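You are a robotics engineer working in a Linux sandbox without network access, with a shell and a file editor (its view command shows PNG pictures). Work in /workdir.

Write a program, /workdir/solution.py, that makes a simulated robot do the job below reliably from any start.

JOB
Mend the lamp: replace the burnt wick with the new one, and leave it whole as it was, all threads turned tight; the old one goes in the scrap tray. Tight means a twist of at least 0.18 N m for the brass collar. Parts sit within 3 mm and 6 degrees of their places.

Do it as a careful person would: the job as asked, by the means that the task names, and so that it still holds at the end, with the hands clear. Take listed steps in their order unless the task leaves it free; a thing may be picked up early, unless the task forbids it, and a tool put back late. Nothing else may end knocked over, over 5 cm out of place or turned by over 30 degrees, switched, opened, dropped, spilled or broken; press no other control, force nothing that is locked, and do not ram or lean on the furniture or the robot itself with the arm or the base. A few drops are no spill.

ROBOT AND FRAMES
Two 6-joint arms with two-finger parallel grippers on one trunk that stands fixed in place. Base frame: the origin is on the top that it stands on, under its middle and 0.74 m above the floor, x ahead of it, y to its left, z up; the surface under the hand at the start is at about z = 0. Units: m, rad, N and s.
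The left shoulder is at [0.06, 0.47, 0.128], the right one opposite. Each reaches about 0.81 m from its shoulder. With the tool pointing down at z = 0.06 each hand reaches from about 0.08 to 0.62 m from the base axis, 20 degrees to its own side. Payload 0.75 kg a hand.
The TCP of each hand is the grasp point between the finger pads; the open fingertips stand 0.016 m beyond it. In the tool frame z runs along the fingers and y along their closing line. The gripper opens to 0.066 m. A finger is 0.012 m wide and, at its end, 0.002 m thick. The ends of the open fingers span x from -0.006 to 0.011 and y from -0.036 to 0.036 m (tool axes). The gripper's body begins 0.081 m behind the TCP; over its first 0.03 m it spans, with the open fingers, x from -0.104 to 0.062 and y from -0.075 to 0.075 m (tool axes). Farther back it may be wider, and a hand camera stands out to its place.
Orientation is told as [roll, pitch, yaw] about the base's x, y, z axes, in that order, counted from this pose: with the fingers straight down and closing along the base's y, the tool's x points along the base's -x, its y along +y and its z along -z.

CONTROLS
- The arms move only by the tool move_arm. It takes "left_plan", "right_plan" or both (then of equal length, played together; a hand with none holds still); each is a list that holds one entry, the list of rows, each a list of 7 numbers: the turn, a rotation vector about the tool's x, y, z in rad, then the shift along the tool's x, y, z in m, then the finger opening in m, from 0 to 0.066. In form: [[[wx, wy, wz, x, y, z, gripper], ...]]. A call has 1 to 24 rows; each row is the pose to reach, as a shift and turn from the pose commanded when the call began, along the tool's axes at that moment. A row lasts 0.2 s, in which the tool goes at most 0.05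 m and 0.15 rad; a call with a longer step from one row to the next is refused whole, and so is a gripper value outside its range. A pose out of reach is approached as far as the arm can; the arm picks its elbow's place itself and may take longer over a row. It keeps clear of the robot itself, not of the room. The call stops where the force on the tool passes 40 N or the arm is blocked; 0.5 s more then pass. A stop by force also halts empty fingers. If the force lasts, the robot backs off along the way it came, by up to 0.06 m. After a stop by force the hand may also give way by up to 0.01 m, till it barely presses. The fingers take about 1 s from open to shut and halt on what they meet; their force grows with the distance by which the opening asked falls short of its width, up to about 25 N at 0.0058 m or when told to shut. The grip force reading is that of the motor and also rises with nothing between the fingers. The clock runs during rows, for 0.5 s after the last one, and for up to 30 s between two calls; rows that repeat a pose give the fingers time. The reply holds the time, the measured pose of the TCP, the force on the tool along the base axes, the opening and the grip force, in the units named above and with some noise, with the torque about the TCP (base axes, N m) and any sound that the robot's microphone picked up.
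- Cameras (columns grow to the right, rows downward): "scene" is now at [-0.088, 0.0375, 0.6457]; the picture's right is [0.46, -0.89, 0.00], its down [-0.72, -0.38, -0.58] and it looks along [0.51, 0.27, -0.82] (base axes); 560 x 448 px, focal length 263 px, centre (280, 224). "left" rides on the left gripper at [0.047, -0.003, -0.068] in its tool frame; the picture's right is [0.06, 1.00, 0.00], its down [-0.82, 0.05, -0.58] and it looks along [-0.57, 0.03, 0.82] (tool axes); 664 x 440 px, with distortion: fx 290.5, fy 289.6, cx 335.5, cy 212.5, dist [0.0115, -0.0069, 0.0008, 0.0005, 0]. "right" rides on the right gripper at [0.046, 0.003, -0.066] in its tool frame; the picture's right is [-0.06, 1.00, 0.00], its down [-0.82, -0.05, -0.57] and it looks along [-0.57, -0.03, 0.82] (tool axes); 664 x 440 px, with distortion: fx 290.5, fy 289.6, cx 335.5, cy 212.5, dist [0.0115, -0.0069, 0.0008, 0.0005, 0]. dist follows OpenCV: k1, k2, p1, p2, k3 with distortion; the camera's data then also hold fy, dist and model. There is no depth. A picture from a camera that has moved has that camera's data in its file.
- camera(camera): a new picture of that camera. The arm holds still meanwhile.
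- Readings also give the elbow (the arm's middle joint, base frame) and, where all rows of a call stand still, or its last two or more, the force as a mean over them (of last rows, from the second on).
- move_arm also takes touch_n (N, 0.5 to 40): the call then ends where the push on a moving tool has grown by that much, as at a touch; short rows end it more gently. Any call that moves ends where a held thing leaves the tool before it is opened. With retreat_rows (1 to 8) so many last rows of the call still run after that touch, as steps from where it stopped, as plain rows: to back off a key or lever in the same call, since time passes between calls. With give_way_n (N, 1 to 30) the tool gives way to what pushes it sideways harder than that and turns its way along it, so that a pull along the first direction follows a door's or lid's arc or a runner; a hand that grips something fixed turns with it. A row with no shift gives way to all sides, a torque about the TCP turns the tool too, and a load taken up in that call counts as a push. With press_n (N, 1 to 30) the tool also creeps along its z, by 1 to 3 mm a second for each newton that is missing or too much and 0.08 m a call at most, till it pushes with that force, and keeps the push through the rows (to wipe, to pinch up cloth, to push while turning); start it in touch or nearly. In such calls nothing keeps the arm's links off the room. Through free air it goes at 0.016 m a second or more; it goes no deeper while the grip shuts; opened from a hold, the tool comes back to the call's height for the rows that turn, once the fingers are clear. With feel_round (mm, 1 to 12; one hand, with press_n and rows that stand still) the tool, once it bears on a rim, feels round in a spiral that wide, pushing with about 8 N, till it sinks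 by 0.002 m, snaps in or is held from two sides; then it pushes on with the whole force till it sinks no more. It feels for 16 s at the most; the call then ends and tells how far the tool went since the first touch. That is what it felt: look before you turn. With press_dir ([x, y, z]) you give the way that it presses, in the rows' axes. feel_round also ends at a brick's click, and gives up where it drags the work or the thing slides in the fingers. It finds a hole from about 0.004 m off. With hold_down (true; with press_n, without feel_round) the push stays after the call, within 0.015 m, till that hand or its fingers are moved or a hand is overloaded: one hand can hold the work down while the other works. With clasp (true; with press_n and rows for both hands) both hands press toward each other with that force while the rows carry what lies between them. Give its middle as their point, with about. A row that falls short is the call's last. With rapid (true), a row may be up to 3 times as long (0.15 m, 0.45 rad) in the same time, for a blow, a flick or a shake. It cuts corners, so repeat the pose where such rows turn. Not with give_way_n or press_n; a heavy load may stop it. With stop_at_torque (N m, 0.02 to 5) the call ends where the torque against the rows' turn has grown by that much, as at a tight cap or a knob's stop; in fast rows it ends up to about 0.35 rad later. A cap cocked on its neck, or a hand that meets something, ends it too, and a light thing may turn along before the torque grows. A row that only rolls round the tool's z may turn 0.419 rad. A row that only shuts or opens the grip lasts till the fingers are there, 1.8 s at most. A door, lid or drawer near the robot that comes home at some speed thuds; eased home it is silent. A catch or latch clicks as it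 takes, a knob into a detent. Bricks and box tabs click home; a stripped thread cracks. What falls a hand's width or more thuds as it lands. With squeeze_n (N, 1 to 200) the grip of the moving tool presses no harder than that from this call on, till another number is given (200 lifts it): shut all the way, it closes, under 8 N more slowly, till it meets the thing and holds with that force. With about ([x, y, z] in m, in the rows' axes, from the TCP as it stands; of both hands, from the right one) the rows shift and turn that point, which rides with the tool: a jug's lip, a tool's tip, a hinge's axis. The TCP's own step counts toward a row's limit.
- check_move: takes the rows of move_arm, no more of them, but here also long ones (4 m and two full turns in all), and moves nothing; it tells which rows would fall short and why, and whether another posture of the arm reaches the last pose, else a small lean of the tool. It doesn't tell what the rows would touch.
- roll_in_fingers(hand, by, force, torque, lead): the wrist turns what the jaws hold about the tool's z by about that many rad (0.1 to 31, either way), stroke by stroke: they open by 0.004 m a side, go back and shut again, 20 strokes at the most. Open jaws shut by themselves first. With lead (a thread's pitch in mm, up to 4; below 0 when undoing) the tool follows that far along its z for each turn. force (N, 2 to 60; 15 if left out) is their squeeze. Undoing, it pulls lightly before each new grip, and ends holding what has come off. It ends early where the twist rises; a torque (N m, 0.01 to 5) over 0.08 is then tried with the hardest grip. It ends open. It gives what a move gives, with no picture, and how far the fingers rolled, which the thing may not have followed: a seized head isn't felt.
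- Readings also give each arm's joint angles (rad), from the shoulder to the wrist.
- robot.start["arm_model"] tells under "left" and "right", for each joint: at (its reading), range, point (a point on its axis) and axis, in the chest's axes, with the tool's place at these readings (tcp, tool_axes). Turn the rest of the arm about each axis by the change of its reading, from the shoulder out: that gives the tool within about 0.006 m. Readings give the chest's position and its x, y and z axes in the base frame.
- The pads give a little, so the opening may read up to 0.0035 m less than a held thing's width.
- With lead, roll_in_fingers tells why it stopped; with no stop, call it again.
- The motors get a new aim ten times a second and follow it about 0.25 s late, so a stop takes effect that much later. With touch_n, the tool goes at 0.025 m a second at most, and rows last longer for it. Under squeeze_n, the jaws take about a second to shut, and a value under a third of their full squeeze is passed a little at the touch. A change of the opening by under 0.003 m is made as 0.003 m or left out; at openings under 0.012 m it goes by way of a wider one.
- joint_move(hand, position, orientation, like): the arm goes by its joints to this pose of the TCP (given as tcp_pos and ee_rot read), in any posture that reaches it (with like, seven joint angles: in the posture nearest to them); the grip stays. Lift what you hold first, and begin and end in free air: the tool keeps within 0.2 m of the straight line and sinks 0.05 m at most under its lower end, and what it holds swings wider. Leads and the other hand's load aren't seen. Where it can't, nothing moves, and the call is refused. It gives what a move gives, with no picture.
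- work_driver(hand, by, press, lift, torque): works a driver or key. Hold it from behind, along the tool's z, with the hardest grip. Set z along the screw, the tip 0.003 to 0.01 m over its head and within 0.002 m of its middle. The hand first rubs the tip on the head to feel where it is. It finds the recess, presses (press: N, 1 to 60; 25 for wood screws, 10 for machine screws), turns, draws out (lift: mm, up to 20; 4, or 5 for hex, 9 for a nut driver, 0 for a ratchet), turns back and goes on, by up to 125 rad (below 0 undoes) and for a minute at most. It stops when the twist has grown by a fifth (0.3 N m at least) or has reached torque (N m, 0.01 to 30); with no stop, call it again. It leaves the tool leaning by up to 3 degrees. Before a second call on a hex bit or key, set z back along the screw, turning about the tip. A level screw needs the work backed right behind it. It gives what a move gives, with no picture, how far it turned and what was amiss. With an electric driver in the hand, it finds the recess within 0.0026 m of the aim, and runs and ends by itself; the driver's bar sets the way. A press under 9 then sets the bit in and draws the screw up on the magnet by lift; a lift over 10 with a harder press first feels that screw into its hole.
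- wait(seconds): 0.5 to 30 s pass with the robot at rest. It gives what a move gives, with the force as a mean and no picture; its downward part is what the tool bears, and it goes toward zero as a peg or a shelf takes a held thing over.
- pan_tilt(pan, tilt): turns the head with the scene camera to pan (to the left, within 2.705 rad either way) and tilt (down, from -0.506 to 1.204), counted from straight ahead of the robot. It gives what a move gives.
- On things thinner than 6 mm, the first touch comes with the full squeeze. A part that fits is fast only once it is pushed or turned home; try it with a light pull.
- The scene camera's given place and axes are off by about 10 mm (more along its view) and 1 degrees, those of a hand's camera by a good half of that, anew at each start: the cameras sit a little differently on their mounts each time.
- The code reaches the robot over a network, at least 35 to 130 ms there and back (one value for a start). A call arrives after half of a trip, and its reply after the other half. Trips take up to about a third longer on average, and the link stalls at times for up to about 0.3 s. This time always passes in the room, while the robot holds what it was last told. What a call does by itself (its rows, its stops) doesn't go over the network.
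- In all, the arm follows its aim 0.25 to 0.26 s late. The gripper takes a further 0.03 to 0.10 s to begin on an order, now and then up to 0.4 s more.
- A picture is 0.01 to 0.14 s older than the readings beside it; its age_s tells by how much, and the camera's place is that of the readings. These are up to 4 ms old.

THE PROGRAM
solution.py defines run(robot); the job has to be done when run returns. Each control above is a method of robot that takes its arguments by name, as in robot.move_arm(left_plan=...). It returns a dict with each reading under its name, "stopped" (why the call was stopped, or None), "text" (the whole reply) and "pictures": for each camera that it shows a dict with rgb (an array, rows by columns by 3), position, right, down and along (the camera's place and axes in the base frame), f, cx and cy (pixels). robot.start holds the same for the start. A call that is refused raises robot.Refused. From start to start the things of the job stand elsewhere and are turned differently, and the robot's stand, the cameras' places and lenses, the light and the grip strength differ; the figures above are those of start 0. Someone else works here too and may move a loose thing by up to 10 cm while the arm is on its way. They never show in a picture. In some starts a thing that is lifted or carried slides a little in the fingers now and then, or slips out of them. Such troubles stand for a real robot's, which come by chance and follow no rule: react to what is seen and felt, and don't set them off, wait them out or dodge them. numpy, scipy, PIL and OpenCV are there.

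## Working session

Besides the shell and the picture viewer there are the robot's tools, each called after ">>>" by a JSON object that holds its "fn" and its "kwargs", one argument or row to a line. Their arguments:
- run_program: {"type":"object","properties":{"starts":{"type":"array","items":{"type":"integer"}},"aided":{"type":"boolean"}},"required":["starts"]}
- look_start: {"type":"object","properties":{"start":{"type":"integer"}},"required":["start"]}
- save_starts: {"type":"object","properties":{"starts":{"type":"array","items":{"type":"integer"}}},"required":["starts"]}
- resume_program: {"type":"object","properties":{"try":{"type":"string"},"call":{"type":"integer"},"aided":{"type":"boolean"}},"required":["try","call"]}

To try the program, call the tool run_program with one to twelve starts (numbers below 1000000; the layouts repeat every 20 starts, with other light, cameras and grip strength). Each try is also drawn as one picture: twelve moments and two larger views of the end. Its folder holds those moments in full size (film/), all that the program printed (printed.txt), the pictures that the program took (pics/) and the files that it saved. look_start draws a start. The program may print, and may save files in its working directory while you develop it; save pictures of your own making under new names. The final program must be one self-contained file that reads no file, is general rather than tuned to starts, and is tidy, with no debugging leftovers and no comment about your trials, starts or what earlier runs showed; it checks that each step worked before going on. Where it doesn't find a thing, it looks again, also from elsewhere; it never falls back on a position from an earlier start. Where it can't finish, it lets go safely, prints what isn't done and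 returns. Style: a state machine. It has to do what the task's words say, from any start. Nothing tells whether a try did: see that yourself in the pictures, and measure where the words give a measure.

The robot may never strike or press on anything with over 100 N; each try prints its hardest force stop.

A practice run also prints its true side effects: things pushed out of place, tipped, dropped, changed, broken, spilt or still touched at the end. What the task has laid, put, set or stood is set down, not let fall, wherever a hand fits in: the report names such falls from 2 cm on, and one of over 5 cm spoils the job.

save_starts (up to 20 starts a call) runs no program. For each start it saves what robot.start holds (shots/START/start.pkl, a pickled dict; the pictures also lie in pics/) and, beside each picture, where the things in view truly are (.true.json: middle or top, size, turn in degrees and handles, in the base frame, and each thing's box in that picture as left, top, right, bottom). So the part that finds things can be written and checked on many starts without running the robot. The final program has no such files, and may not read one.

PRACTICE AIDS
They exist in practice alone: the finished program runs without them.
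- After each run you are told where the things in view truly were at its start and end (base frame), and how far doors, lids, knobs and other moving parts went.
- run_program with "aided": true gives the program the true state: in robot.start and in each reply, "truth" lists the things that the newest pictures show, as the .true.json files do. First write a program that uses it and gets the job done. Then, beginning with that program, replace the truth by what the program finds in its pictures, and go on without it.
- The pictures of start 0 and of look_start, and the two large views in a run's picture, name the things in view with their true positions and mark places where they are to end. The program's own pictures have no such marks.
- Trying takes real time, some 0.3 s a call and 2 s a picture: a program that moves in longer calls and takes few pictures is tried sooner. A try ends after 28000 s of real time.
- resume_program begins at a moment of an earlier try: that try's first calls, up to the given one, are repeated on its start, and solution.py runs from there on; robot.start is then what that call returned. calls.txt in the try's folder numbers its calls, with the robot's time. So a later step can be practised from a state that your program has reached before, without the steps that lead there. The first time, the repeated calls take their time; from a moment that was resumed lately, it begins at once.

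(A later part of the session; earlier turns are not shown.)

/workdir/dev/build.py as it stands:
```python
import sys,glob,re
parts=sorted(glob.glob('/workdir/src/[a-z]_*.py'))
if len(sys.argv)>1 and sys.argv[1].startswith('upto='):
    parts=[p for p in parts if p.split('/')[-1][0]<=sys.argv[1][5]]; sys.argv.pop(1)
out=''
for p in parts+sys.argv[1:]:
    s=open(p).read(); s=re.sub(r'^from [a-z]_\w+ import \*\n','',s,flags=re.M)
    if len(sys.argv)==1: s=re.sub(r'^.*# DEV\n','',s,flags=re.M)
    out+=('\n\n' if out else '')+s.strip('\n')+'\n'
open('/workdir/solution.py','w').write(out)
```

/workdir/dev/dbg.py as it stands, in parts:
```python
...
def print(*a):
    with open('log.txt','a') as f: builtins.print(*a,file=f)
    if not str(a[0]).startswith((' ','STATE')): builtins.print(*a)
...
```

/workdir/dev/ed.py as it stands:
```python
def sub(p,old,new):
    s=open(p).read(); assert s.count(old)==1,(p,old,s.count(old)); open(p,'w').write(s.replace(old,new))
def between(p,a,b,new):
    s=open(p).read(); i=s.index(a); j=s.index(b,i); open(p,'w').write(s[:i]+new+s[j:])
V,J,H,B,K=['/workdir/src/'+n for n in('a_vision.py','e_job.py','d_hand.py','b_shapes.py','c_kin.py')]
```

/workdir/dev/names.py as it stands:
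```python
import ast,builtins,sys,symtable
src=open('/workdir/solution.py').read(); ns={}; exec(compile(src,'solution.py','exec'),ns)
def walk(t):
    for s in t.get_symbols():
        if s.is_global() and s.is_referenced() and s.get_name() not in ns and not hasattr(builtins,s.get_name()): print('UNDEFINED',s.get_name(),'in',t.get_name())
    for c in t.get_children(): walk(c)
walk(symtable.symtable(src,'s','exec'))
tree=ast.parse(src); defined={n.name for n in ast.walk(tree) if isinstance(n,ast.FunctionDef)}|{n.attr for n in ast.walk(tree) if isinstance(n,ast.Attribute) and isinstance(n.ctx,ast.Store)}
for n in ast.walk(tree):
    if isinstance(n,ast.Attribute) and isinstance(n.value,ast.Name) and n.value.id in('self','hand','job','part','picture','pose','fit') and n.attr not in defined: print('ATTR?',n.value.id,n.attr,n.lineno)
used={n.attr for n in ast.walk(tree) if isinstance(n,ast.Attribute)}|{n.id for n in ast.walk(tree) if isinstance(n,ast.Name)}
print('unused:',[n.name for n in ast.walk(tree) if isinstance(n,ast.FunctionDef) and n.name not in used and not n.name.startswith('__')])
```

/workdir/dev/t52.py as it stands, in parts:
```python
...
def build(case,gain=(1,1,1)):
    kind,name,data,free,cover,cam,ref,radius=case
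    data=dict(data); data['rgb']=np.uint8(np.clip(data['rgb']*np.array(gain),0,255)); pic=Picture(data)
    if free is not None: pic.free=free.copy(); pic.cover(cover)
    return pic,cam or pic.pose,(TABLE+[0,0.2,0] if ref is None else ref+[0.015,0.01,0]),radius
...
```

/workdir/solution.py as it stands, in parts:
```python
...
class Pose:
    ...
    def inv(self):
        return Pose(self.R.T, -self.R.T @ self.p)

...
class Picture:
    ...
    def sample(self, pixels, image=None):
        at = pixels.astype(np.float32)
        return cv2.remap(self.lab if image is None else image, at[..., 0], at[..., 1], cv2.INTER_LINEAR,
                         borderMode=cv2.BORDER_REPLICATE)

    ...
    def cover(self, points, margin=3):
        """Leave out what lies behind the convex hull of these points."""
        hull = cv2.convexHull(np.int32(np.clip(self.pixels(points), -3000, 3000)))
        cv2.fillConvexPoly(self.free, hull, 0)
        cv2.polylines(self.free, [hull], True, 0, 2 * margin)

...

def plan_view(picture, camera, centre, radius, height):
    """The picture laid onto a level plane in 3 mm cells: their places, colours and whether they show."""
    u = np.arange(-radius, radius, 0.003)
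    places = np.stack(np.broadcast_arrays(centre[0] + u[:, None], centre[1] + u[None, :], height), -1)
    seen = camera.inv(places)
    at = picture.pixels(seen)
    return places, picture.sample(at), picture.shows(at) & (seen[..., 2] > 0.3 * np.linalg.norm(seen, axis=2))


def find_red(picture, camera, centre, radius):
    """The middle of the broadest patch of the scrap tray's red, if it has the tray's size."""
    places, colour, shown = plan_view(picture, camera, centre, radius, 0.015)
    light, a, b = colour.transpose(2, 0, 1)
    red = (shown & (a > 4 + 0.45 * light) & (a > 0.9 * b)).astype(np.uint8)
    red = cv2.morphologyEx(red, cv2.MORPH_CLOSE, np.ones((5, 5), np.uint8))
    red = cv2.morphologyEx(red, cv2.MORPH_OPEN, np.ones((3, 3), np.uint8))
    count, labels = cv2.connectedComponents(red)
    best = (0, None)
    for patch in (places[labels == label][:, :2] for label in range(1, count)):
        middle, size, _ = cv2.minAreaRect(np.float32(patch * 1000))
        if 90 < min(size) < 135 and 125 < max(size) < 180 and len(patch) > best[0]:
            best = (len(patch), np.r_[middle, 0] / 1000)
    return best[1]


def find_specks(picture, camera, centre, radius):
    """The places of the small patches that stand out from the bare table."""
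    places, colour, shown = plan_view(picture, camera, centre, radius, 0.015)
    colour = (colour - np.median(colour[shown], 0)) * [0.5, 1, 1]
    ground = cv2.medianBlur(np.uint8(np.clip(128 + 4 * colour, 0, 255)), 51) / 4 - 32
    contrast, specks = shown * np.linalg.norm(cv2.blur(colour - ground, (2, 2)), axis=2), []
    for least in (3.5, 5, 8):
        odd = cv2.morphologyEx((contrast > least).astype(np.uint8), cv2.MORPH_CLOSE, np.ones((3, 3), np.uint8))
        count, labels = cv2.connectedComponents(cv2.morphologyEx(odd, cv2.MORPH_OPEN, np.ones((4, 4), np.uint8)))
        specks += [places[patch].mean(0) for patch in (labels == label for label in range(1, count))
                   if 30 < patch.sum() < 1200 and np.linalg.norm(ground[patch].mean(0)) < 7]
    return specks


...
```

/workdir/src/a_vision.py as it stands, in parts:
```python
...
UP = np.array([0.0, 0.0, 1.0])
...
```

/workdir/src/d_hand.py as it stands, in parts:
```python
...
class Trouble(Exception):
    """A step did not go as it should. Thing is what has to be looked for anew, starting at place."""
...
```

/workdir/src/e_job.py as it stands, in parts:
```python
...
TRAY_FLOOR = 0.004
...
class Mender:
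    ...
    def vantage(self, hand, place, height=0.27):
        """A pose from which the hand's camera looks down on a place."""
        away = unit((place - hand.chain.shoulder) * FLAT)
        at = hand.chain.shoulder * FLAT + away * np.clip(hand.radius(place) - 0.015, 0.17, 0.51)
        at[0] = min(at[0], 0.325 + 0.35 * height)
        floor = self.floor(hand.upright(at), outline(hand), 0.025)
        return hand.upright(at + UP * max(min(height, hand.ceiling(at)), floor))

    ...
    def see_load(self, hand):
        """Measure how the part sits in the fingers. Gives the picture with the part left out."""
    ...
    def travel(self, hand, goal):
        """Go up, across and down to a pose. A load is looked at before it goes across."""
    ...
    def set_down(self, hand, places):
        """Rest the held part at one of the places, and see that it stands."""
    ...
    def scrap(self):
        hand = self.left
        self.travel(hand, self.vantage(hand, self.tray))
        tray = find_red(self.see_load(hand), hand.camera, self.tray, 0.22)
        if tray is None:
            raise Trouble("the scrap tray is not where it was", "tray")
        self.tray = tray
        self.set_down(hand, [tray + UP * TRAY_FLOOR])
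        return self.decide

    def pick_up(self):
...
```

```bash
cd /workdir/dev && cat > /tmp/e.py <<'EOF'
from ed import *
sub(V,'''def plan_view(picture, camera, centre, radius, height):''','''def plan_view(picture, camera, centre, radius, height, image=None):''')
sub(V,'''    return places, picture.sample(at), picture.shows''','''    return places, picture.sample(at, image), picture.shows''')
between(V,'def find_red(','def find_specks(','''def find_red(picture, camera, centre, radius):
    """The middle of the patch, much redder than the table, that is most like the scrap tray in size and shape."""
    light = np.log(cv2.GaussianBlur(np.float32(picture.rgb), (0, 0), 0.7) + 5)
    places, redness, shown = plan_view(picture, camera, centre, radius, 0.015, light[..., 0] - light[..., 1])
    redness, best = redness - np.median(redness[shown]), (0.0, None)
    for least in (0.25, 0.4, 0.55, 0.7, 0.9):
        red = cv2.morphologyEx((shown & (redness > least)).astype(np.uint8), cv2.MORPH_CLOSE, np.ones((5, 5), np.uint8))
        count, labels = cv2.connectedComponents(cv2.morphologyEx(red, cv2.MORPH_OPEN, np.ones((3, 3), np.uint8)))
        for patch in (places[labels == label][:, :2] for label in range(1, count)):
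            middle, size, _ = cv2.minAreaRect(np.float32(patch * 1000))
            filled = 9 * len(patch) / ((size[0] + 3) * (size[1] + 3))
            likeness = filled - 0.5 - np.abs(np.sort(size) / [110, 150] - 1).sum()
            if likeness > best[0]:
                best = (likeness, np.r_[middle, 0] / 1000)
                STAT.append((likeness,filled,*np.sort(size),least))  # DEV
    return best[1]


''')
EOF
PYTHONPATH=. python3 /tmp/e.py && cd .. && echo "STAT=[]" > /tmp/st.py && python3 dev/build.py /tmp/st.py && cd dev && python3 t52.py && cat > t53.py <<'EOF'
from t52 import *
np.set_printoptions(precision=2,suppress=True,linewidth=200)
R={}
for c in C:
    STAT.clear(); find_red(*build(c))
    if STAT: R.setdefault(c[0],[]).append(STAT[-1])
for k,v in R.items(): print(k); print(np.percentile(v,[0,10,50,90,100],axis=0))
EOF
python3 t53.py; cp ../cand_035.py ../solution.py
```

```text
(1, 1, 1) {'hand': '49 miss 0 max 6', 'scene': '48 miss 0 max 31', 'hand69': '1 miss 0 max 5'}
(1.35, 0.85, 0.6) {'hand': '49 miss 0 max 6', 'scene': '48 miss 0 max 31', 'hand69': '1 miss 0 max 5'}
(0.7, 1, 1.3) {'hand': '49 miss 0 max 6', 'scene': '48 miss 0 max 31', 'hand69': '1 miss 0 max 5'}
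(0.75, 1.2, 0.75) {'hand': '49 miss 0 max 8', 'scene': '48 miss 0 max 31', 'hand69': '1 miss 0 max 5'}
(1.25, 0.75, 1.2) {'hand': '49 miss 0 max 6', 'scene': '48 miss 0 max 31', 'hand69': '1 miss 0 max 4'}
(0.45, 0.45, 0.45) {'hand': '49 miss 0 max 6', 'scene': '48 miss 0 max 31', 'hand69': '1 miss 0 max 5'}
(1.7, 1.7, 1.7) {'hand': '49 miss 0 max 8', 'scene': '48 miss 0 max 31', 'hand69': '1 miss 1 max 0'}
(1.8, 1.2, 0.9) {'hand': '49 miss 0 max 6', 'scene': '48 miss 0 max 31', 'hand69': '1 miss 0 max 5'}
hand
[[  0.12   0.63  93.   150.     0.25]
 [  0.22   0.74 108.   150.     0.25]
 [  0.36   0.87 109.99 150.     0.4 ]
 [  0.43   0.95 111.   152.57   0.7 ]
 [  0.48   0.99 112.01 153.43   0.7 ]]
scene
[[  0.37   0.94 108.   147.     0.25]
 [  0.42   0.95 108.   150.     0.4 ]
 [  0.45   0.97 111.   150.     0.7 ]
 [  0.46   0.98 111.9  153.     0.9 ]
 [  0.47   0.98 114.   159.     0.9 ]]
hand69
[[  0.32   0.85 111.   147.     0.55]
 [  0.32   0.85 111.   147.     0.55]
 [  0.32   0.85 111.   147.     0.55]
 [  0.32   0.85 111.   147.     0.55]
 [  0.32   0.85 111.   147.     0.55]]
```

```bash
cd /workdir && python3 dev/build.py /tmp/st.py && cd dev && cat > t54.py <<'EOF'
from t52 import *
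np.set_printoptions(precision=2,suppress=True,linewidth=200)
for gain in [(1,1,1),(1.35,0.85,0.6),(0.7,1,1.3)]:
  hits=[]
  for c in C:
    pic,cam,ref,radius=build(c,gain); t=find_red(pic,cam,ref,radius)
    pic.cover(cam.inv(t+np.array([[x,y,z] for x in(-.07,.07) for y in(-.09,.09) for z in(0,.03)])))
    STAT.clear(); r=find_red(pic,cam,ref,radius)
    if r is not None: hits.append((c[0],c[1],r[:2],np.array(STAT[-1])))
  print(gain,len(hits)); [print('  ',*h) for h in sorted(hits,key=lambda h:-h[3][0])[:5]]
EOF
python3 t54.py; cp ../cand_035.py ../solution.py; cd ..; awk '{print}' runs/035_start70/calls.txt | sed -n 120,150p | tr '\n' ';'; ls runs/035_start70/pics/*.png | sed -n 40,62p | xargs -n1 basename | tr '\n' ' '
```

```text
(1, 1, 1) 0
(1.35, 0.85, 0.6) 0
(0.7, 1, 1.3) 0
120 160.7 s camera;121 163.1 s move_arm;122 163.1 s camera;123 165.5 s move_arm;124 167.9 s move_arm;125 167.9 s camera;126 169.3 s move_arm;127 170.1 s move_arm;128 170.9 s move_arm;129 171.7 s move_arm;130 172.4 s move_arm;131 173.4 s move_arm;132 174.6 s move_arm;133 174.7 s camera;134 176.8 s move_arm;135 178.9 s move_arm;136 179.7 s move_arm;137 179.7 s camera;138 181.4 s move_arm;139 181.4 s camera;140 183.9 s move_arm;141 183.9 s camera;142 187.7 s move_arm;143 189.0 s move_arm;144 189.0 s camera;145 190.5 s move_arm;146 190.6 s camera;147 192.2 s move_arm;148 192.2 s camera;149 194.7 s move_arm;150 194.8 s camera;163_left.png 165_left.png 167_left.png 171_left.png 173_left.png 175_left.png 177_left.png 182_left.png 187_left.png 189_left.png 190_left.png 194_left.png 205_left.png 210_right.png 212_right.png 215_right.png 217_right.png 222_right.png 225_right.png 236_right.png 242_left.png 245_left.png 247_left.png 
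```

```bash
cd /workdir/dev && cat > /tmp/e.py <<'EOF'
from ed import *
sub(V,"                STAT.append((likeness,filled,*np.sort(size),least))  # DEV\n","")
sub(J,'''        self.travel(hand, self.vantage(hand, self.tray))
        tray = find_red(self.see_load(hand), hand.camera, self.tray, 0.22)
        if tray is None:
            raise Trouble("the scrap tray is not where it was", "tray")
        self.tray = tray
        self.set_down(hand, [tray + UP * TRAY_FLOOR])
        return self.decide
''','''        for aside, height in ((0.0, 0.27), (0.05, 0.34), (-0.04, 0.22)):
            self.travel(hand, self.vantage(hand, self.tray + [0, aside, 0], height))
            tray = find_red(self.see_load(hand), hand.camera, self.tray, 0.22)
            if tray is not None:
                self.tray = tray
                self.set_down(hand, [tray + UP * TRAY_FLOOR])
                return self.decide
        raise Trouble("the scrap tray is not where it was", "tray")
''')
EOF
PYTHONPATH=. python3 /tmp/e.py && cd .. && python3 dev/build.py dev/dbg.py && echo ok
```

```text
ok
```

>>> {"fn": "run_program", "kwargs": {
  "starts": [69,70,75,76,77,78,79,80,81,82,83,84],
  "aided": true
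}}

```text
start 69: the program ran to its end; ended at 458 s after 365 calls; force stops 0; side effects: none; picture: runs/036_start69/film.png
truly, at the start (base frame, m): new wick middle [0.338, -0.013, 0.034], turned 135.0 degrees; flame cone middle [0.295, 0.15, 0.124], turned -90.0 degrees; glass chimney middle [0.295, 0.15, 0.174], turned -90.0 degrees; brass collar middle [0.295, 0.15, 0.105], turned -90.0 degrees; lamp scrap top [0.255, 0.46, 0.004], turned -90.0 degrees; scrap tray middle [0.255, 0.46, 0.011], turned -90.0 degrees; oil lamp base middle [0.295, 0.15, 0.05], turned -90.0 degrees; leaflet middle [0.53, 0.154, 0.133], turned -94.0 degrees
truly, at the end (base frame, m): flame cone middle [0.294, 0.152, 0.124], turned -90.0 degrees; glass chimney middle [0.293, 0.151, 0.174], turned -90.0 degrees; brass collar middle [0.295, 0.151, 0.105], turned -1.0 degrees; burnt wick middle [0.254, 0.459, 0.038], turned -44.0 degrees; lamp scrap top [0.255, 0.46, 0.004], turned -90.0 degrees; scrap tray middle [0.255, 0.46, 0.011], turned -90.0 degrees; oil lamp base middle [0.295, 0.151, 0.05], turned -89.0 degrees
The lamp is whole again with its new wick, and the burnt one is in the scrap tray.

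start 70: the program ran to its end; ended at 552 s after 447 calls; force stops 0; side effects: none; picture: runs/036_start70/film.png
truly, at the start (base frame, m): new wick middle [0.263, -0.082, 0.034], turned -28.0 degrees; flame cone middle [0.295, 0.1, 0.124], turned -90.0 degrees; glass chimney middle [0.295, 0.1, 0.174], turned -90.0 degrees; brass collar middle [0.295, 0.1, 0.105], turned -90.0 degrees; lamp scrap top [0.255, 0.41, 0.004], turned -90.0 degrees; scrap tray middle [0.255, 0.41, 0.011], turned -90.0 degrees; leaflet middle [0.583, 0.224, 0.133], turned -97.0 degrees; oil lamp base middle [0.295, 0.1, 0.05], turned -90.0 degrees; wick holder middle [0.235, -0.2, 0.017], turned -90.0 degrees
truly, at the end (base frame, m): flame cone middle [0.295, 0.1, 0.124], turned -90.0 degrees; glass chimney middle [0.296, 0.1, 0.174], turned -90.0 degrees; brass collar middle [0.295, 0.1, 0.105], turned 17.0 degrees; burnt wick middle [0.255, 0.411, 0.038], turned -56.0 degrees; lamp scrap top [0.255, 0.41, 0.004], turned -90.0 degrees; scrap tray middle [0.255, 0.41, 0.011], turned -90.0 degrees; wick holder middle [0.235, -0.2, 0.017], turned -90.0 degrees; oil lamp base middle [0.295, 0.1, 0.05], turned -90.0 degrees; leaflet middle [0.583, 0.224, 0.133], turned -97.0 degrees
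TROUBLE 259 the brass collar slipped out of the fingers
The lamp is whole again with its new wick, and the burnt one is in the scrap tray.

start 75: the program ran to its end; ended at 483 s after 389 calls; force stops 0; side effects: none; picture: runs/036_start75/film.png
truly, at the start (base frame, m): new wick middle [0.151, -0.008, 0.034], turned -63.0 degrees; flame cone middle [0.295, 0.05, 0.124], turned -90.0 degrees; glass chimney middle [0.295, 0.05, 0.174], turned -90.0 degrees; brass collar middle [0.295, 0.05, 0.105], turned -90.0 degrees; burnt wick middle [0.295, 0.05, 0.106], turned -90.0 degrees; lamp scrap top [0.255, 0.36, 0.004], turned -90.0 degrees; leaflet middle [0.517, 0.181, 0.133], turned -100.0 degrees; scrap tray middle [0.255, 0.36, 0.011], turned -90.0 degrees; wick holder middle [0.235, -0.25, 0.017], turned -90.0 degrees; oil lamp base middle [0.295, 0.05, 0.05], turned -90.0 degrees
truly, at the end (base frame, m): flame cone middle [0.296, 0.051, 0.124], turned -89.0 degrees; glass chimney middle [0.297, 0.051, 0.174], turned -89.0 degrees; brass collar middle [0.296, 0.051, 0.105], turned 0.0 degrees; burnt wick middle [0.255, 0.359, 0.038], turned -56.0 degrees; lamp scrap top [0.255, 0.36, 0.004], turned -90.0 degrees; scrap tray middle [0.255, 0.36, 0.011], turned -90.0 degrees; leaflet middle [0.517, 0.181, 0.133], turned -100.0 degrees; wick holder middle [0.235, -0.25, 0.017], turned -90.0 degrees; oil lamp base middle [0.296, 0.051, 0.05], turned -94.0 degrees
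The lamp is whole again with its new wick, and the burnt one is in the scrap tray.

start 76: the program ran to its end; ended at 462 s after 378 calls; force stops 0; side effects: none; picture: runs/036_start76/film.png
truly, at the start (base frame, m): new wick middle [0.189, -0.011, 0.034], turned 133.0 degrees; flame cone middle [0.295, 0.15, 0.124], turned -90.0 degrees; glass chimney middle [0.295, 0.15, 0.174], turned -90.0 degrees; brass collar middle [0.295, 0.15, 0.105], turned -90.0 degrees; lamp scrap top [0.255, 0.46, 0.004], turned -90.0 degrees; scrap tray middle [0.255, 0.46, 0.011], turned -90.0 degrees; leaflet middle [0.526, 0.19, 0.133], turned -98.0 degrees; oil lamp base middle [0.295, 0.15, 0.05], turned -90.0 degrees; wick holder middle [0.235, -0.15, 0.017], turned -90.0 degrees
truly, at the end (base frame, m): flame cone middle [0.295, 0.151, 0.124], turned -90.0 degrees; glass chimney middle [0.295, 0.149, 0.174], turned -90.0 degrees; brass collar middle [0.295, 0.15, 0.105], turned 14.0 degrees; burnt wick middle [0.255, 0.458, 0.038], turned -42.0 degrees; lamp scrap top [0.255, 0.46, 0.004], turned -90.0 degrees; scrap tray middle [0.255, 0.46, 0.011], turned -90.0 degrees; oil lamp base middle [0.295, 0.15, 0.05], turned -89.0 degrees; leaflet middle [0.526, 0.19, 0.133], turned -98.0 degrees; wick holder middle [0.235, -0.15, 0.017], turned -90.0 degrees
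The lamp is whole again with its new wick, and the burnt one is in the scrap tray.

start 77: the program ran to its end; ended at 514 s after 416 calls; force stops 0; side effects: none; picture: runs/036_start77/film.png
truly, at the start (base frame, m): new wick middle [0.092, -0.024, 0.034], turned 27.0 degrees; flame cone middle [0.295, 0.15, 0.124], turned -90.0 degrees; glass chimney middle [0.295, 0.15, 0.174], turned -90.0 degrees; brass collar middle [0.295, 0.15, 0.105], turned -90.0 degrees; lamp scrap top [0.255, 0.46, 0.004], turned -90.0 degrees; scrap tray middle [0.255, 0.46, 0.011], turned -90.0 degrees; oil lamp base middle [0.295, 0.15, 0.05], turned -90.0 degrees; leaflet middle [0.563, 0.211, 0.133], turned -96.0 degrees; wick holder middle [0.235, -0.15, 0.017], turned -90.0 degrees
truly, at the end (base frame, m): flame cone middle [0.294, 0.15, 0.124], turned -93.0 degrees; glass chimney middle [0.294, 0.15, 0.174], turned -90.0 degrees; brass collar middle [0.295, 0.15, 0.105], turned 13.0 degrees; burnt wick middle [0.253, 0.461, 0.038], turned -39.0 degrees; lamp scrap top [0.255, 0.46, 0.004], turned -90.0 degrees; scrap tray middle [0.255, 0.46, 0.011], turned -90.0 degrees; oil lamp base middle [0.295, 0.15, 0.05], turned -88.0 degrees; wick holder middle [0.235, -0.15, 0.017], turned -90.0 degrees; leaflet middle [0.563, 0.211, 0.133], turned -96.0 degrees
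The lamp is whole again with its new wick, and the burnt one is in the scrap tray.

start 78: the program ran to its end; ended at 470 s after 392 calls; force stops 0; side effects: none; picture: runs/036_start78/film.png
truly, at the start (base frame, m): new wick middle [0.183, -0.013, 0.034], turned 135.0 degrees; flame cone middle [0.295, 0.15, 0.124], turned -90.0 degrees; glass chimney middle [0.295, 0.15, 0.174], turned -90.0 degrees; brass collar middle [0.295, 0.15, 0.105], turned -90.0 degrees; lamp scrap top [0.255, 0.46, 0.004], turned -90.0 degrees; scrap tray middle [0.255, 0.46, 0.011], turned -90.0 degrees; oil lamp base middle [0.295, 0.15, 0.05], turned -90.0 degrees; leaflet middle [0.538, 0.165, 0.133], turned -104.0 degrees; wick holder middle [0.235, -0.15, 0.017], turned -90.0 degrees
truly, at the end (base frame, m): flame cone middle [0.295, 0.151, 0.124], turned -90.0 degrees; glass chimney middle [0.295, 0.151, 0.174], turned -91.0 degrees; brass collar middle [0.296, 0.15, 0.105], turned 15.0 degrees; burnt wick middle [0.254, 0.46, 0.038], turned -36.0 degrees; lamp scrap top [0.255, 0.46, 0.004], turned -90.0 degrees; scrap tray middle [0.255, 0.46, 0.011], turned -90.0 degrees; oil lamp base middle [0.296, 0.15, 0.05], turned -85.0 degrees; wick holder middle [0.235, -0.15, 0.017], turned -90.0 degrees
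The lamp is whole again with its new wick, and the burnt one is in the scrap tray.

start 79: the program ran to its end; ended at 534 s after 409 calls; force stops 0; side effects: none; picture: runs/036_start79/film.png
truly, at the start (base frame, m): new wick middle [0.315, -0.063, 0.034], turned 20.0 degrees; flame cone middle [0.295, 0.05, 0.124], turned -90.0 degrees; glass chimney middle [0.295, 0.05, 0.174], turned -90.0 degrees; brass collar middle [0.295, 0.05, 0.105], turned -90.0 degrees; burnt wick middle [0.295, 0.05, 0.106], turned -90.0 degrees; lamp scrap top [0.255, 0.36, 0.004], turned -90.0 degrees; oil lamp base middle [0.295, 0.05, 0.05], turned -90.0 degrees; leaflet middle [0.518, 0.172, 0.133], turned -83.0 degrees; scrap tray middle [0.255, 0.36, 0.011], turned -90.0 degrees; wick holder middle [0.235, -0.25, 0.017], turned -90.0 degrees
truly, at the end (base frame, m): flame cone middle [0.294, 0.05, 0.124], turned -91.0 degrees; glass chimney middle [0.294, 0.05, 0.174], turned -90.0 degrees; brass collar middle [0.294, 0.05, 0.105], turned -8.0 degrees; burnt wick middle [0.251, 0.359, 0.038], turned -60.0 degrees; lamp scrap top [0.255, 0.36, 0.004], turned -90.0 degrees; scrap tray middle [0.255, 0.36, 0.011], turned -90.0 degrees; wick holder middle [0.235, -0.25, 0.017], turned -90.0 degrees; leaflet middle [0.518, 0.172, 0.133], turned -83.0 degrees; oil lamp base middle [0.294, 0.05, 0.05], turned -89.0 degrees
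The lamp is whole again with its new wick, and the burnt one is in the scrap tray.

start 80: the program ran to its end; ended at 448 s after 363 calls; force stops 0; side effects: none; picture: runs/036_start80/film.png
truly, at the start (base frame, m): new wick middle [0.294, 0.007, 0.034], turned -172.0 degrees; flame cone middle [0.295, 0.15, 0.124], turned -90.0 degrees; glass chimney middle [0.295, 0.15, 0.174], turned -90.0 degrees; brass collar middle [0.295, 0.15, 0.105], turned -90.0 degrees; burnt wick middle [0.295, 0.15, 0.106], turned -90.0 degrees; lamp scrap top [0.255, 0.46, 0.004], turned -90.0 degrees; scrap tray middle [0.255, 0.46, 0.011], turned -90.0 degrees; oil lamp base middle [0.295, 0.15, 0.05], turned -90.0 degrees; leaflet middle [0.513, 0.164, 0.133], turned -97.0 degrees; wick holder middle [0.235, -0.15, 0.017], turned -90.0 degrees
truly, at the end (base frame, m): flame cone middle [0.296, 0.15, 0.124], turned -89.0 degrees; glass chimney middle [0.296, 0.15, 0.174], turned -98.0 degrees; brass collar middle [0.296, 0.15, 0.105], turned 9.0 degrees; burnt wick middle [0.257, 0.46, 0.038], turned -38.0 degrees; lamp scrap top [0.255, 0.46, 0.004], turned -90.0 degrees; scrap tray middle [0.255, 0.46, 0.011], turned -90.0 degrees; oil lamp base middle [0.296, 0.15, 0.05], turned -89.0 degrees; leaflet middle [0.513, 0.164, 0.133], turned -97.0 degrees; wick holder middle [0.235, -0.15, 0.017], turned -90.0 degrees
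The lamp is whole again with its new wick, and the burnt one is in the scrap tray.

start 81: the program ran to its end; ended at 540 s after 420 calls; force stops 0; side effects: none; picture: runs/036_start81/film.png
truly, at the start (base frame, m): new wick middle [0.178, -0.118, 0.034], turned -92.0 degrees; flame cone middle [0.295, 0.05, 0.124], turned -90.0 degrees; glass chimney middle [0.295, 0.05, 0.174], turned -90.0 degrees; brass collar middle [0.295, 0.05, 0.105], turned -90.0 degrees; burnt wick middle [0.295, 0.05, 0.106], turned -90.0 degrees; lamp scrap top [0.255, 0.36, 0.004], turned -90.0 degrees; oil lamp base middle [0.295, 0.05, 0.05], turned -90.0 degrees; scrap tray middle [0.255, 0.36, 0.011], turned -90.0 degrees; leaflet middle [0.56, 0.157, 0.133], turned -104.0 degrees; wick holder middle [0.235, -0.25, 0.017], turned -90.0 degrees
truly, at the end (base frame, m): flame cone middle [0.295, 0.051, 0.124], turned -89.0 degrees; glass chimney middle [0.295, 0.051, 0.174], turned -90.0 degrees; brass collar middle [0.296, 0.05, 0.105], turned 4.0 degrees; burnt wick middle [0.253, 0.36, 0.038], turned -56.0 degrees; lamp scrap top [0.255, 0.36, 0.004], turned -90.0 degrees; scrap tray middle [0.255, 0.36, 0.011], turned -90.0 degrees; wick holder middle [0.235, -0.25, 0.017], turned -90.0 degrees; oil lamp base middle [0.296, 0.05, 0.05], turned -88.0 degrees; leaflet middle [0.56, 0.157, 0.133], turned -104.0 degrees
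The lamp is whole again with its new wick, and the burnt one is in the scrap tray.

start 82: the program ran to its end; ended at 479 s after 402 calls; force stops 0; side effects: none; picture: runs/036_start82/film.png
truly, at the start (base frame, m): new wick middle [0.208, 0.009, 0.034], turned 133.0 degrees; flame cone middle [0.295, 0.15, 0.124], turned -90.0 degrees; glass chimney middle [0.295, 0.15, 0.174], turned -90.0 degrees; brass collar middle [0.295, 0.15, 0.105], turned -90.0 degrees; burnt wick middle [0.295, 0.15, 0.106], turned -90.0 degrees; lamp scrap top [0.255, 0.46, 0.004], turned -90.0 degrees; oil lamp base middle [0.295, 0.15, 0.05], turned -90.0 degrees; scrap tray middle [0.255, 0.46, 0.011], turned -90.0 degrees; leaflet middle [0.559, 0.186, 0.133], turned -91.0 degrees
truly, at the end (base frame, m): flame cone middle [0.296, 0.153, 0.124], turned -90.0 degrees; glass chimney middle [0.296, 0.152, 0.174], turned -90.0 degrees; brass collar middle [0.297, 0.152, 0.105], turned -3.0 degrees; burnt wick middle [0.251, 0.461, 0.038], turned -46.0 degrees; lamp scrap top [0.255, 0.46, 0.004], turned -90.0 degrees; scrap tray middle [0.255, 0.46, 0.011], turned -90.0 degrees; oil lamp base middle [0.297, 0.152, 0.05], turned -88.0 degrees
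The lamp is whole again with its new wick, and the burnt one is in the scrap tray.

start 83: the program ran to its end; ended at 470 s after 384 calls; force stops 0; side effects: none; picture: runs/036_start83/film.png
truly, at the start (base frame, m): new wick middle [0.325, -0.057, 0.034], turned -55.0 degrees; flame cone middle [0.295, 0.15, 0.124], turned -90.0 degrees; glass chimney middle [0.295, 0.15, 0.174], turned -90.0 degrees; brass collar middle [0.295, 0.15, 0.105], turned -90.0 degrees; burnt wick middle [0.295, 0.15, 0.106], turned -90.0 degrees; lamp scrap top [0.255, 0.46, 0.004], turned -90.0 degrees; scrap tray middle [0.255, 0.46, 0.011], turned -90.0 degrees; oil lamp base middle [0.295, 0.15, 0.05], turned -90.0 degrees; leaflet middle [0.504, 0.262, 0.133], turned -94.0 degrees; wick holder middle [0.235, -0.15, 0.017], turned -90.0 degrees
truly, at the end (base frame, m): flame cone middle [0.294, 0.151, 0.124], turned -92.0 degrees; glass chimney middle [0.295, 0.15, 0.174], turned -91.0 degrees; brass collar middle [0.294, 0.15, 0.105], turned 17.0 degrees; burnt wick middle [0.253, 0.456, 0.038], turned -41.0 degrees; lamp scrap top [0.255, 0.46, 0.004], turned -90.0 degrees; scrap tray middle [0.255, 0.46, 0.011], turned -90.0 degrees; leaflet middle [0.504, 0.262, 0.133], turned -94.0 degrees; oil lamp base middle [0.294, 0.15, 0.05], turned -90.0 degrees; wick holder middle [0.235, -0.15, 0.017], turned -90.0 degrees
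The lamp is whole again with its new wick, and the burnt one is in the scrap tray.

start 84: the program ran to its end; ended at 510 s after 417 calls; force stops 0; side effects: none; picture: runs/036_start84/film.png
truly, at the start (base frame, m): new wick middle [0.049, -0.126, 0.034], turned 144.0 degrees; flame cone middle [0.295, 0.05, 0.124], turned -90.0 degrees; glass chimney middle [0.295, 0.05, 0.174], turned -90.0 degrees; brass collar middle [0.295, 0.05, 0.105], turned -90.0 degrees; burnt wick middle [0.295, 0.05, 0.106], turned -90.0 degrees; lamp scrap top [0.255, 0.36, 0.004], turned -90.0 degrees; oil lamp base middle [0.295, 0.05, 0.05], turned -90.0 degrees; scrap tray middle [0.255, 0.36, 0.011], turned -90.0 degrees; wick holder middle [0.235, -0.25, 0.017], turned -90.0 degrees; leaflet middle [0.583, 0.171, 0.133], turned -88.0 degrees
truly, at the end (base frame, m): flame cone middle [0.295, 0.051, 0.124], turned -88.0 degrees; glass chimney middle [0.295, 0.05, 0.174], turned -88.0 degrees; brass collar middle [0.295, 0.051, 0.105], turned -16.0 degrees; burnt wick middle [0.254, 0.363, 0.038], turned -56.0 degrees; lamp scrap top [0.255, 0.36, 0.004], turned -90.0 degrees; scrap tray middle [0.255, 0.36, 0.011], turned -90.0 degrees; wick holder middle [0.235, -0.25, 0.017], turned -90.0 degrees; oil lamp base middle [0.295, 0.051, 0.05], turned -88.0 degrees; leaflet middle [0.583, 0.171, 0.133], turned -88.0 degrees
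The lamp is whole again with its new wick, and the burnt one is in the scrap tray.
```

```bash
cd /workdir && ls && python3 dev/build.py && wc -l solution.py && awk 'length>120' solution.py; grep -n "LOG\|STAT\|DEV" solution.py | head; python3 dev/names.py
```

```text
cand_035.py
dev
good_028.py
pics
runs
shots
solution.py
src
src_old1
src_old2
src_old3
src_old4
start0
1694 solution.py
UNDEFINED self in top
UNDEFINED part in top
unused: []
```

```bash
cd /workdir && cat dev/sum.sh dev/log.sh; ls -d */ ; ls runs 2>/dev/null | tail -15
```

```text
#!/bin/bash
# sum.sh runprefix : states, troubles, slides
for d in /workdir/runs/$1_*; do echo "== $(basename $d)"; python3 - $d <<'PY'
import sys,re
L=open(sys.argv[1]+'/log.txt').read().split('\n')
print(' '.join((l.split()[1]+l.split()[-1]) if l.startswith('STATE') else '['+l+']' for l in L if l.startswith(('STATE','TROUBLE','Trouble','Not'))))
prev={}
for l in L:
    m=re.match(r'\s+(\d+) ([lr]) (\S+) n=\d+ p=\[(.*?)\].*gap=([\d.]+)',l)
    if not m: continue
    n,side,who,p,gap=m.groups(); z=float(p.split()[2]); gap=float(gap)
    if 'shut' in who.split('.')[-1] or 'open' in who: prev={}
    for name,x,y,zz,t in re.findall(r'(\w+)\((-?\d+), (-?\d+)\) z(-?\d+) y-?\d+ t(\d+)',l):
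        if name in('BASE','TRAY'): continue
        w={'CHIM':36,'CONE':34,'COL':54,'NEW':14,'OLD':14}[name]
        if abs(gap-w)<2.5 and abs(int(x)-float(p.split()[0]))<30 and abs(int(y)-float(p.split()[1]))<30:
            h=z-int(zz); nom={'CHIM':110,'CONE':32,'COL':20,'NEW':52,'OLD':52}[name]
            if name in('CHIM','CONE') and abs(h-nom)>45: continue
            if abs(h-prev.get(name,nom))>7: print('   slide',n,who,name,round(prev.get(name,nom)),'->',round(h),'tilt',t)
            prev[name]=h
PY
done
#!/bin/bash
# log.sh run from to : compact lines between call numbers
python3 - "$@" <<'PY'
import sys,re
lo,hi=int(sys.argv[2]),int(sys.argv[3]); n=0; w=int(sys.argv[4]) if len(sys.argv)>4 else 170
for l in open(f'/workdir/runs/{sys.argv[1]}/log.txt'):
    m=re.match(r'\s+\[?(\d+)\]? ',l)
    if m: n=int(m.group(1))
    if lo<=n<=hi: print(re.sub(r'\{.*\}','',re.sub(r' +',' ',l.rstrip())).replace('[ ','[')[:w])
PY
dev/
pics/
runs/
shots/
src/
src_old1/
src_old2/
src_old3/
src_old4/
start0/
035_start72
035_start73
035_start74
036_start69
036_start70
036_start75
036_start76
036_start77
036_start78
036_start79
036_start80
036_start81
036_start82
036_start83
036_start84
```

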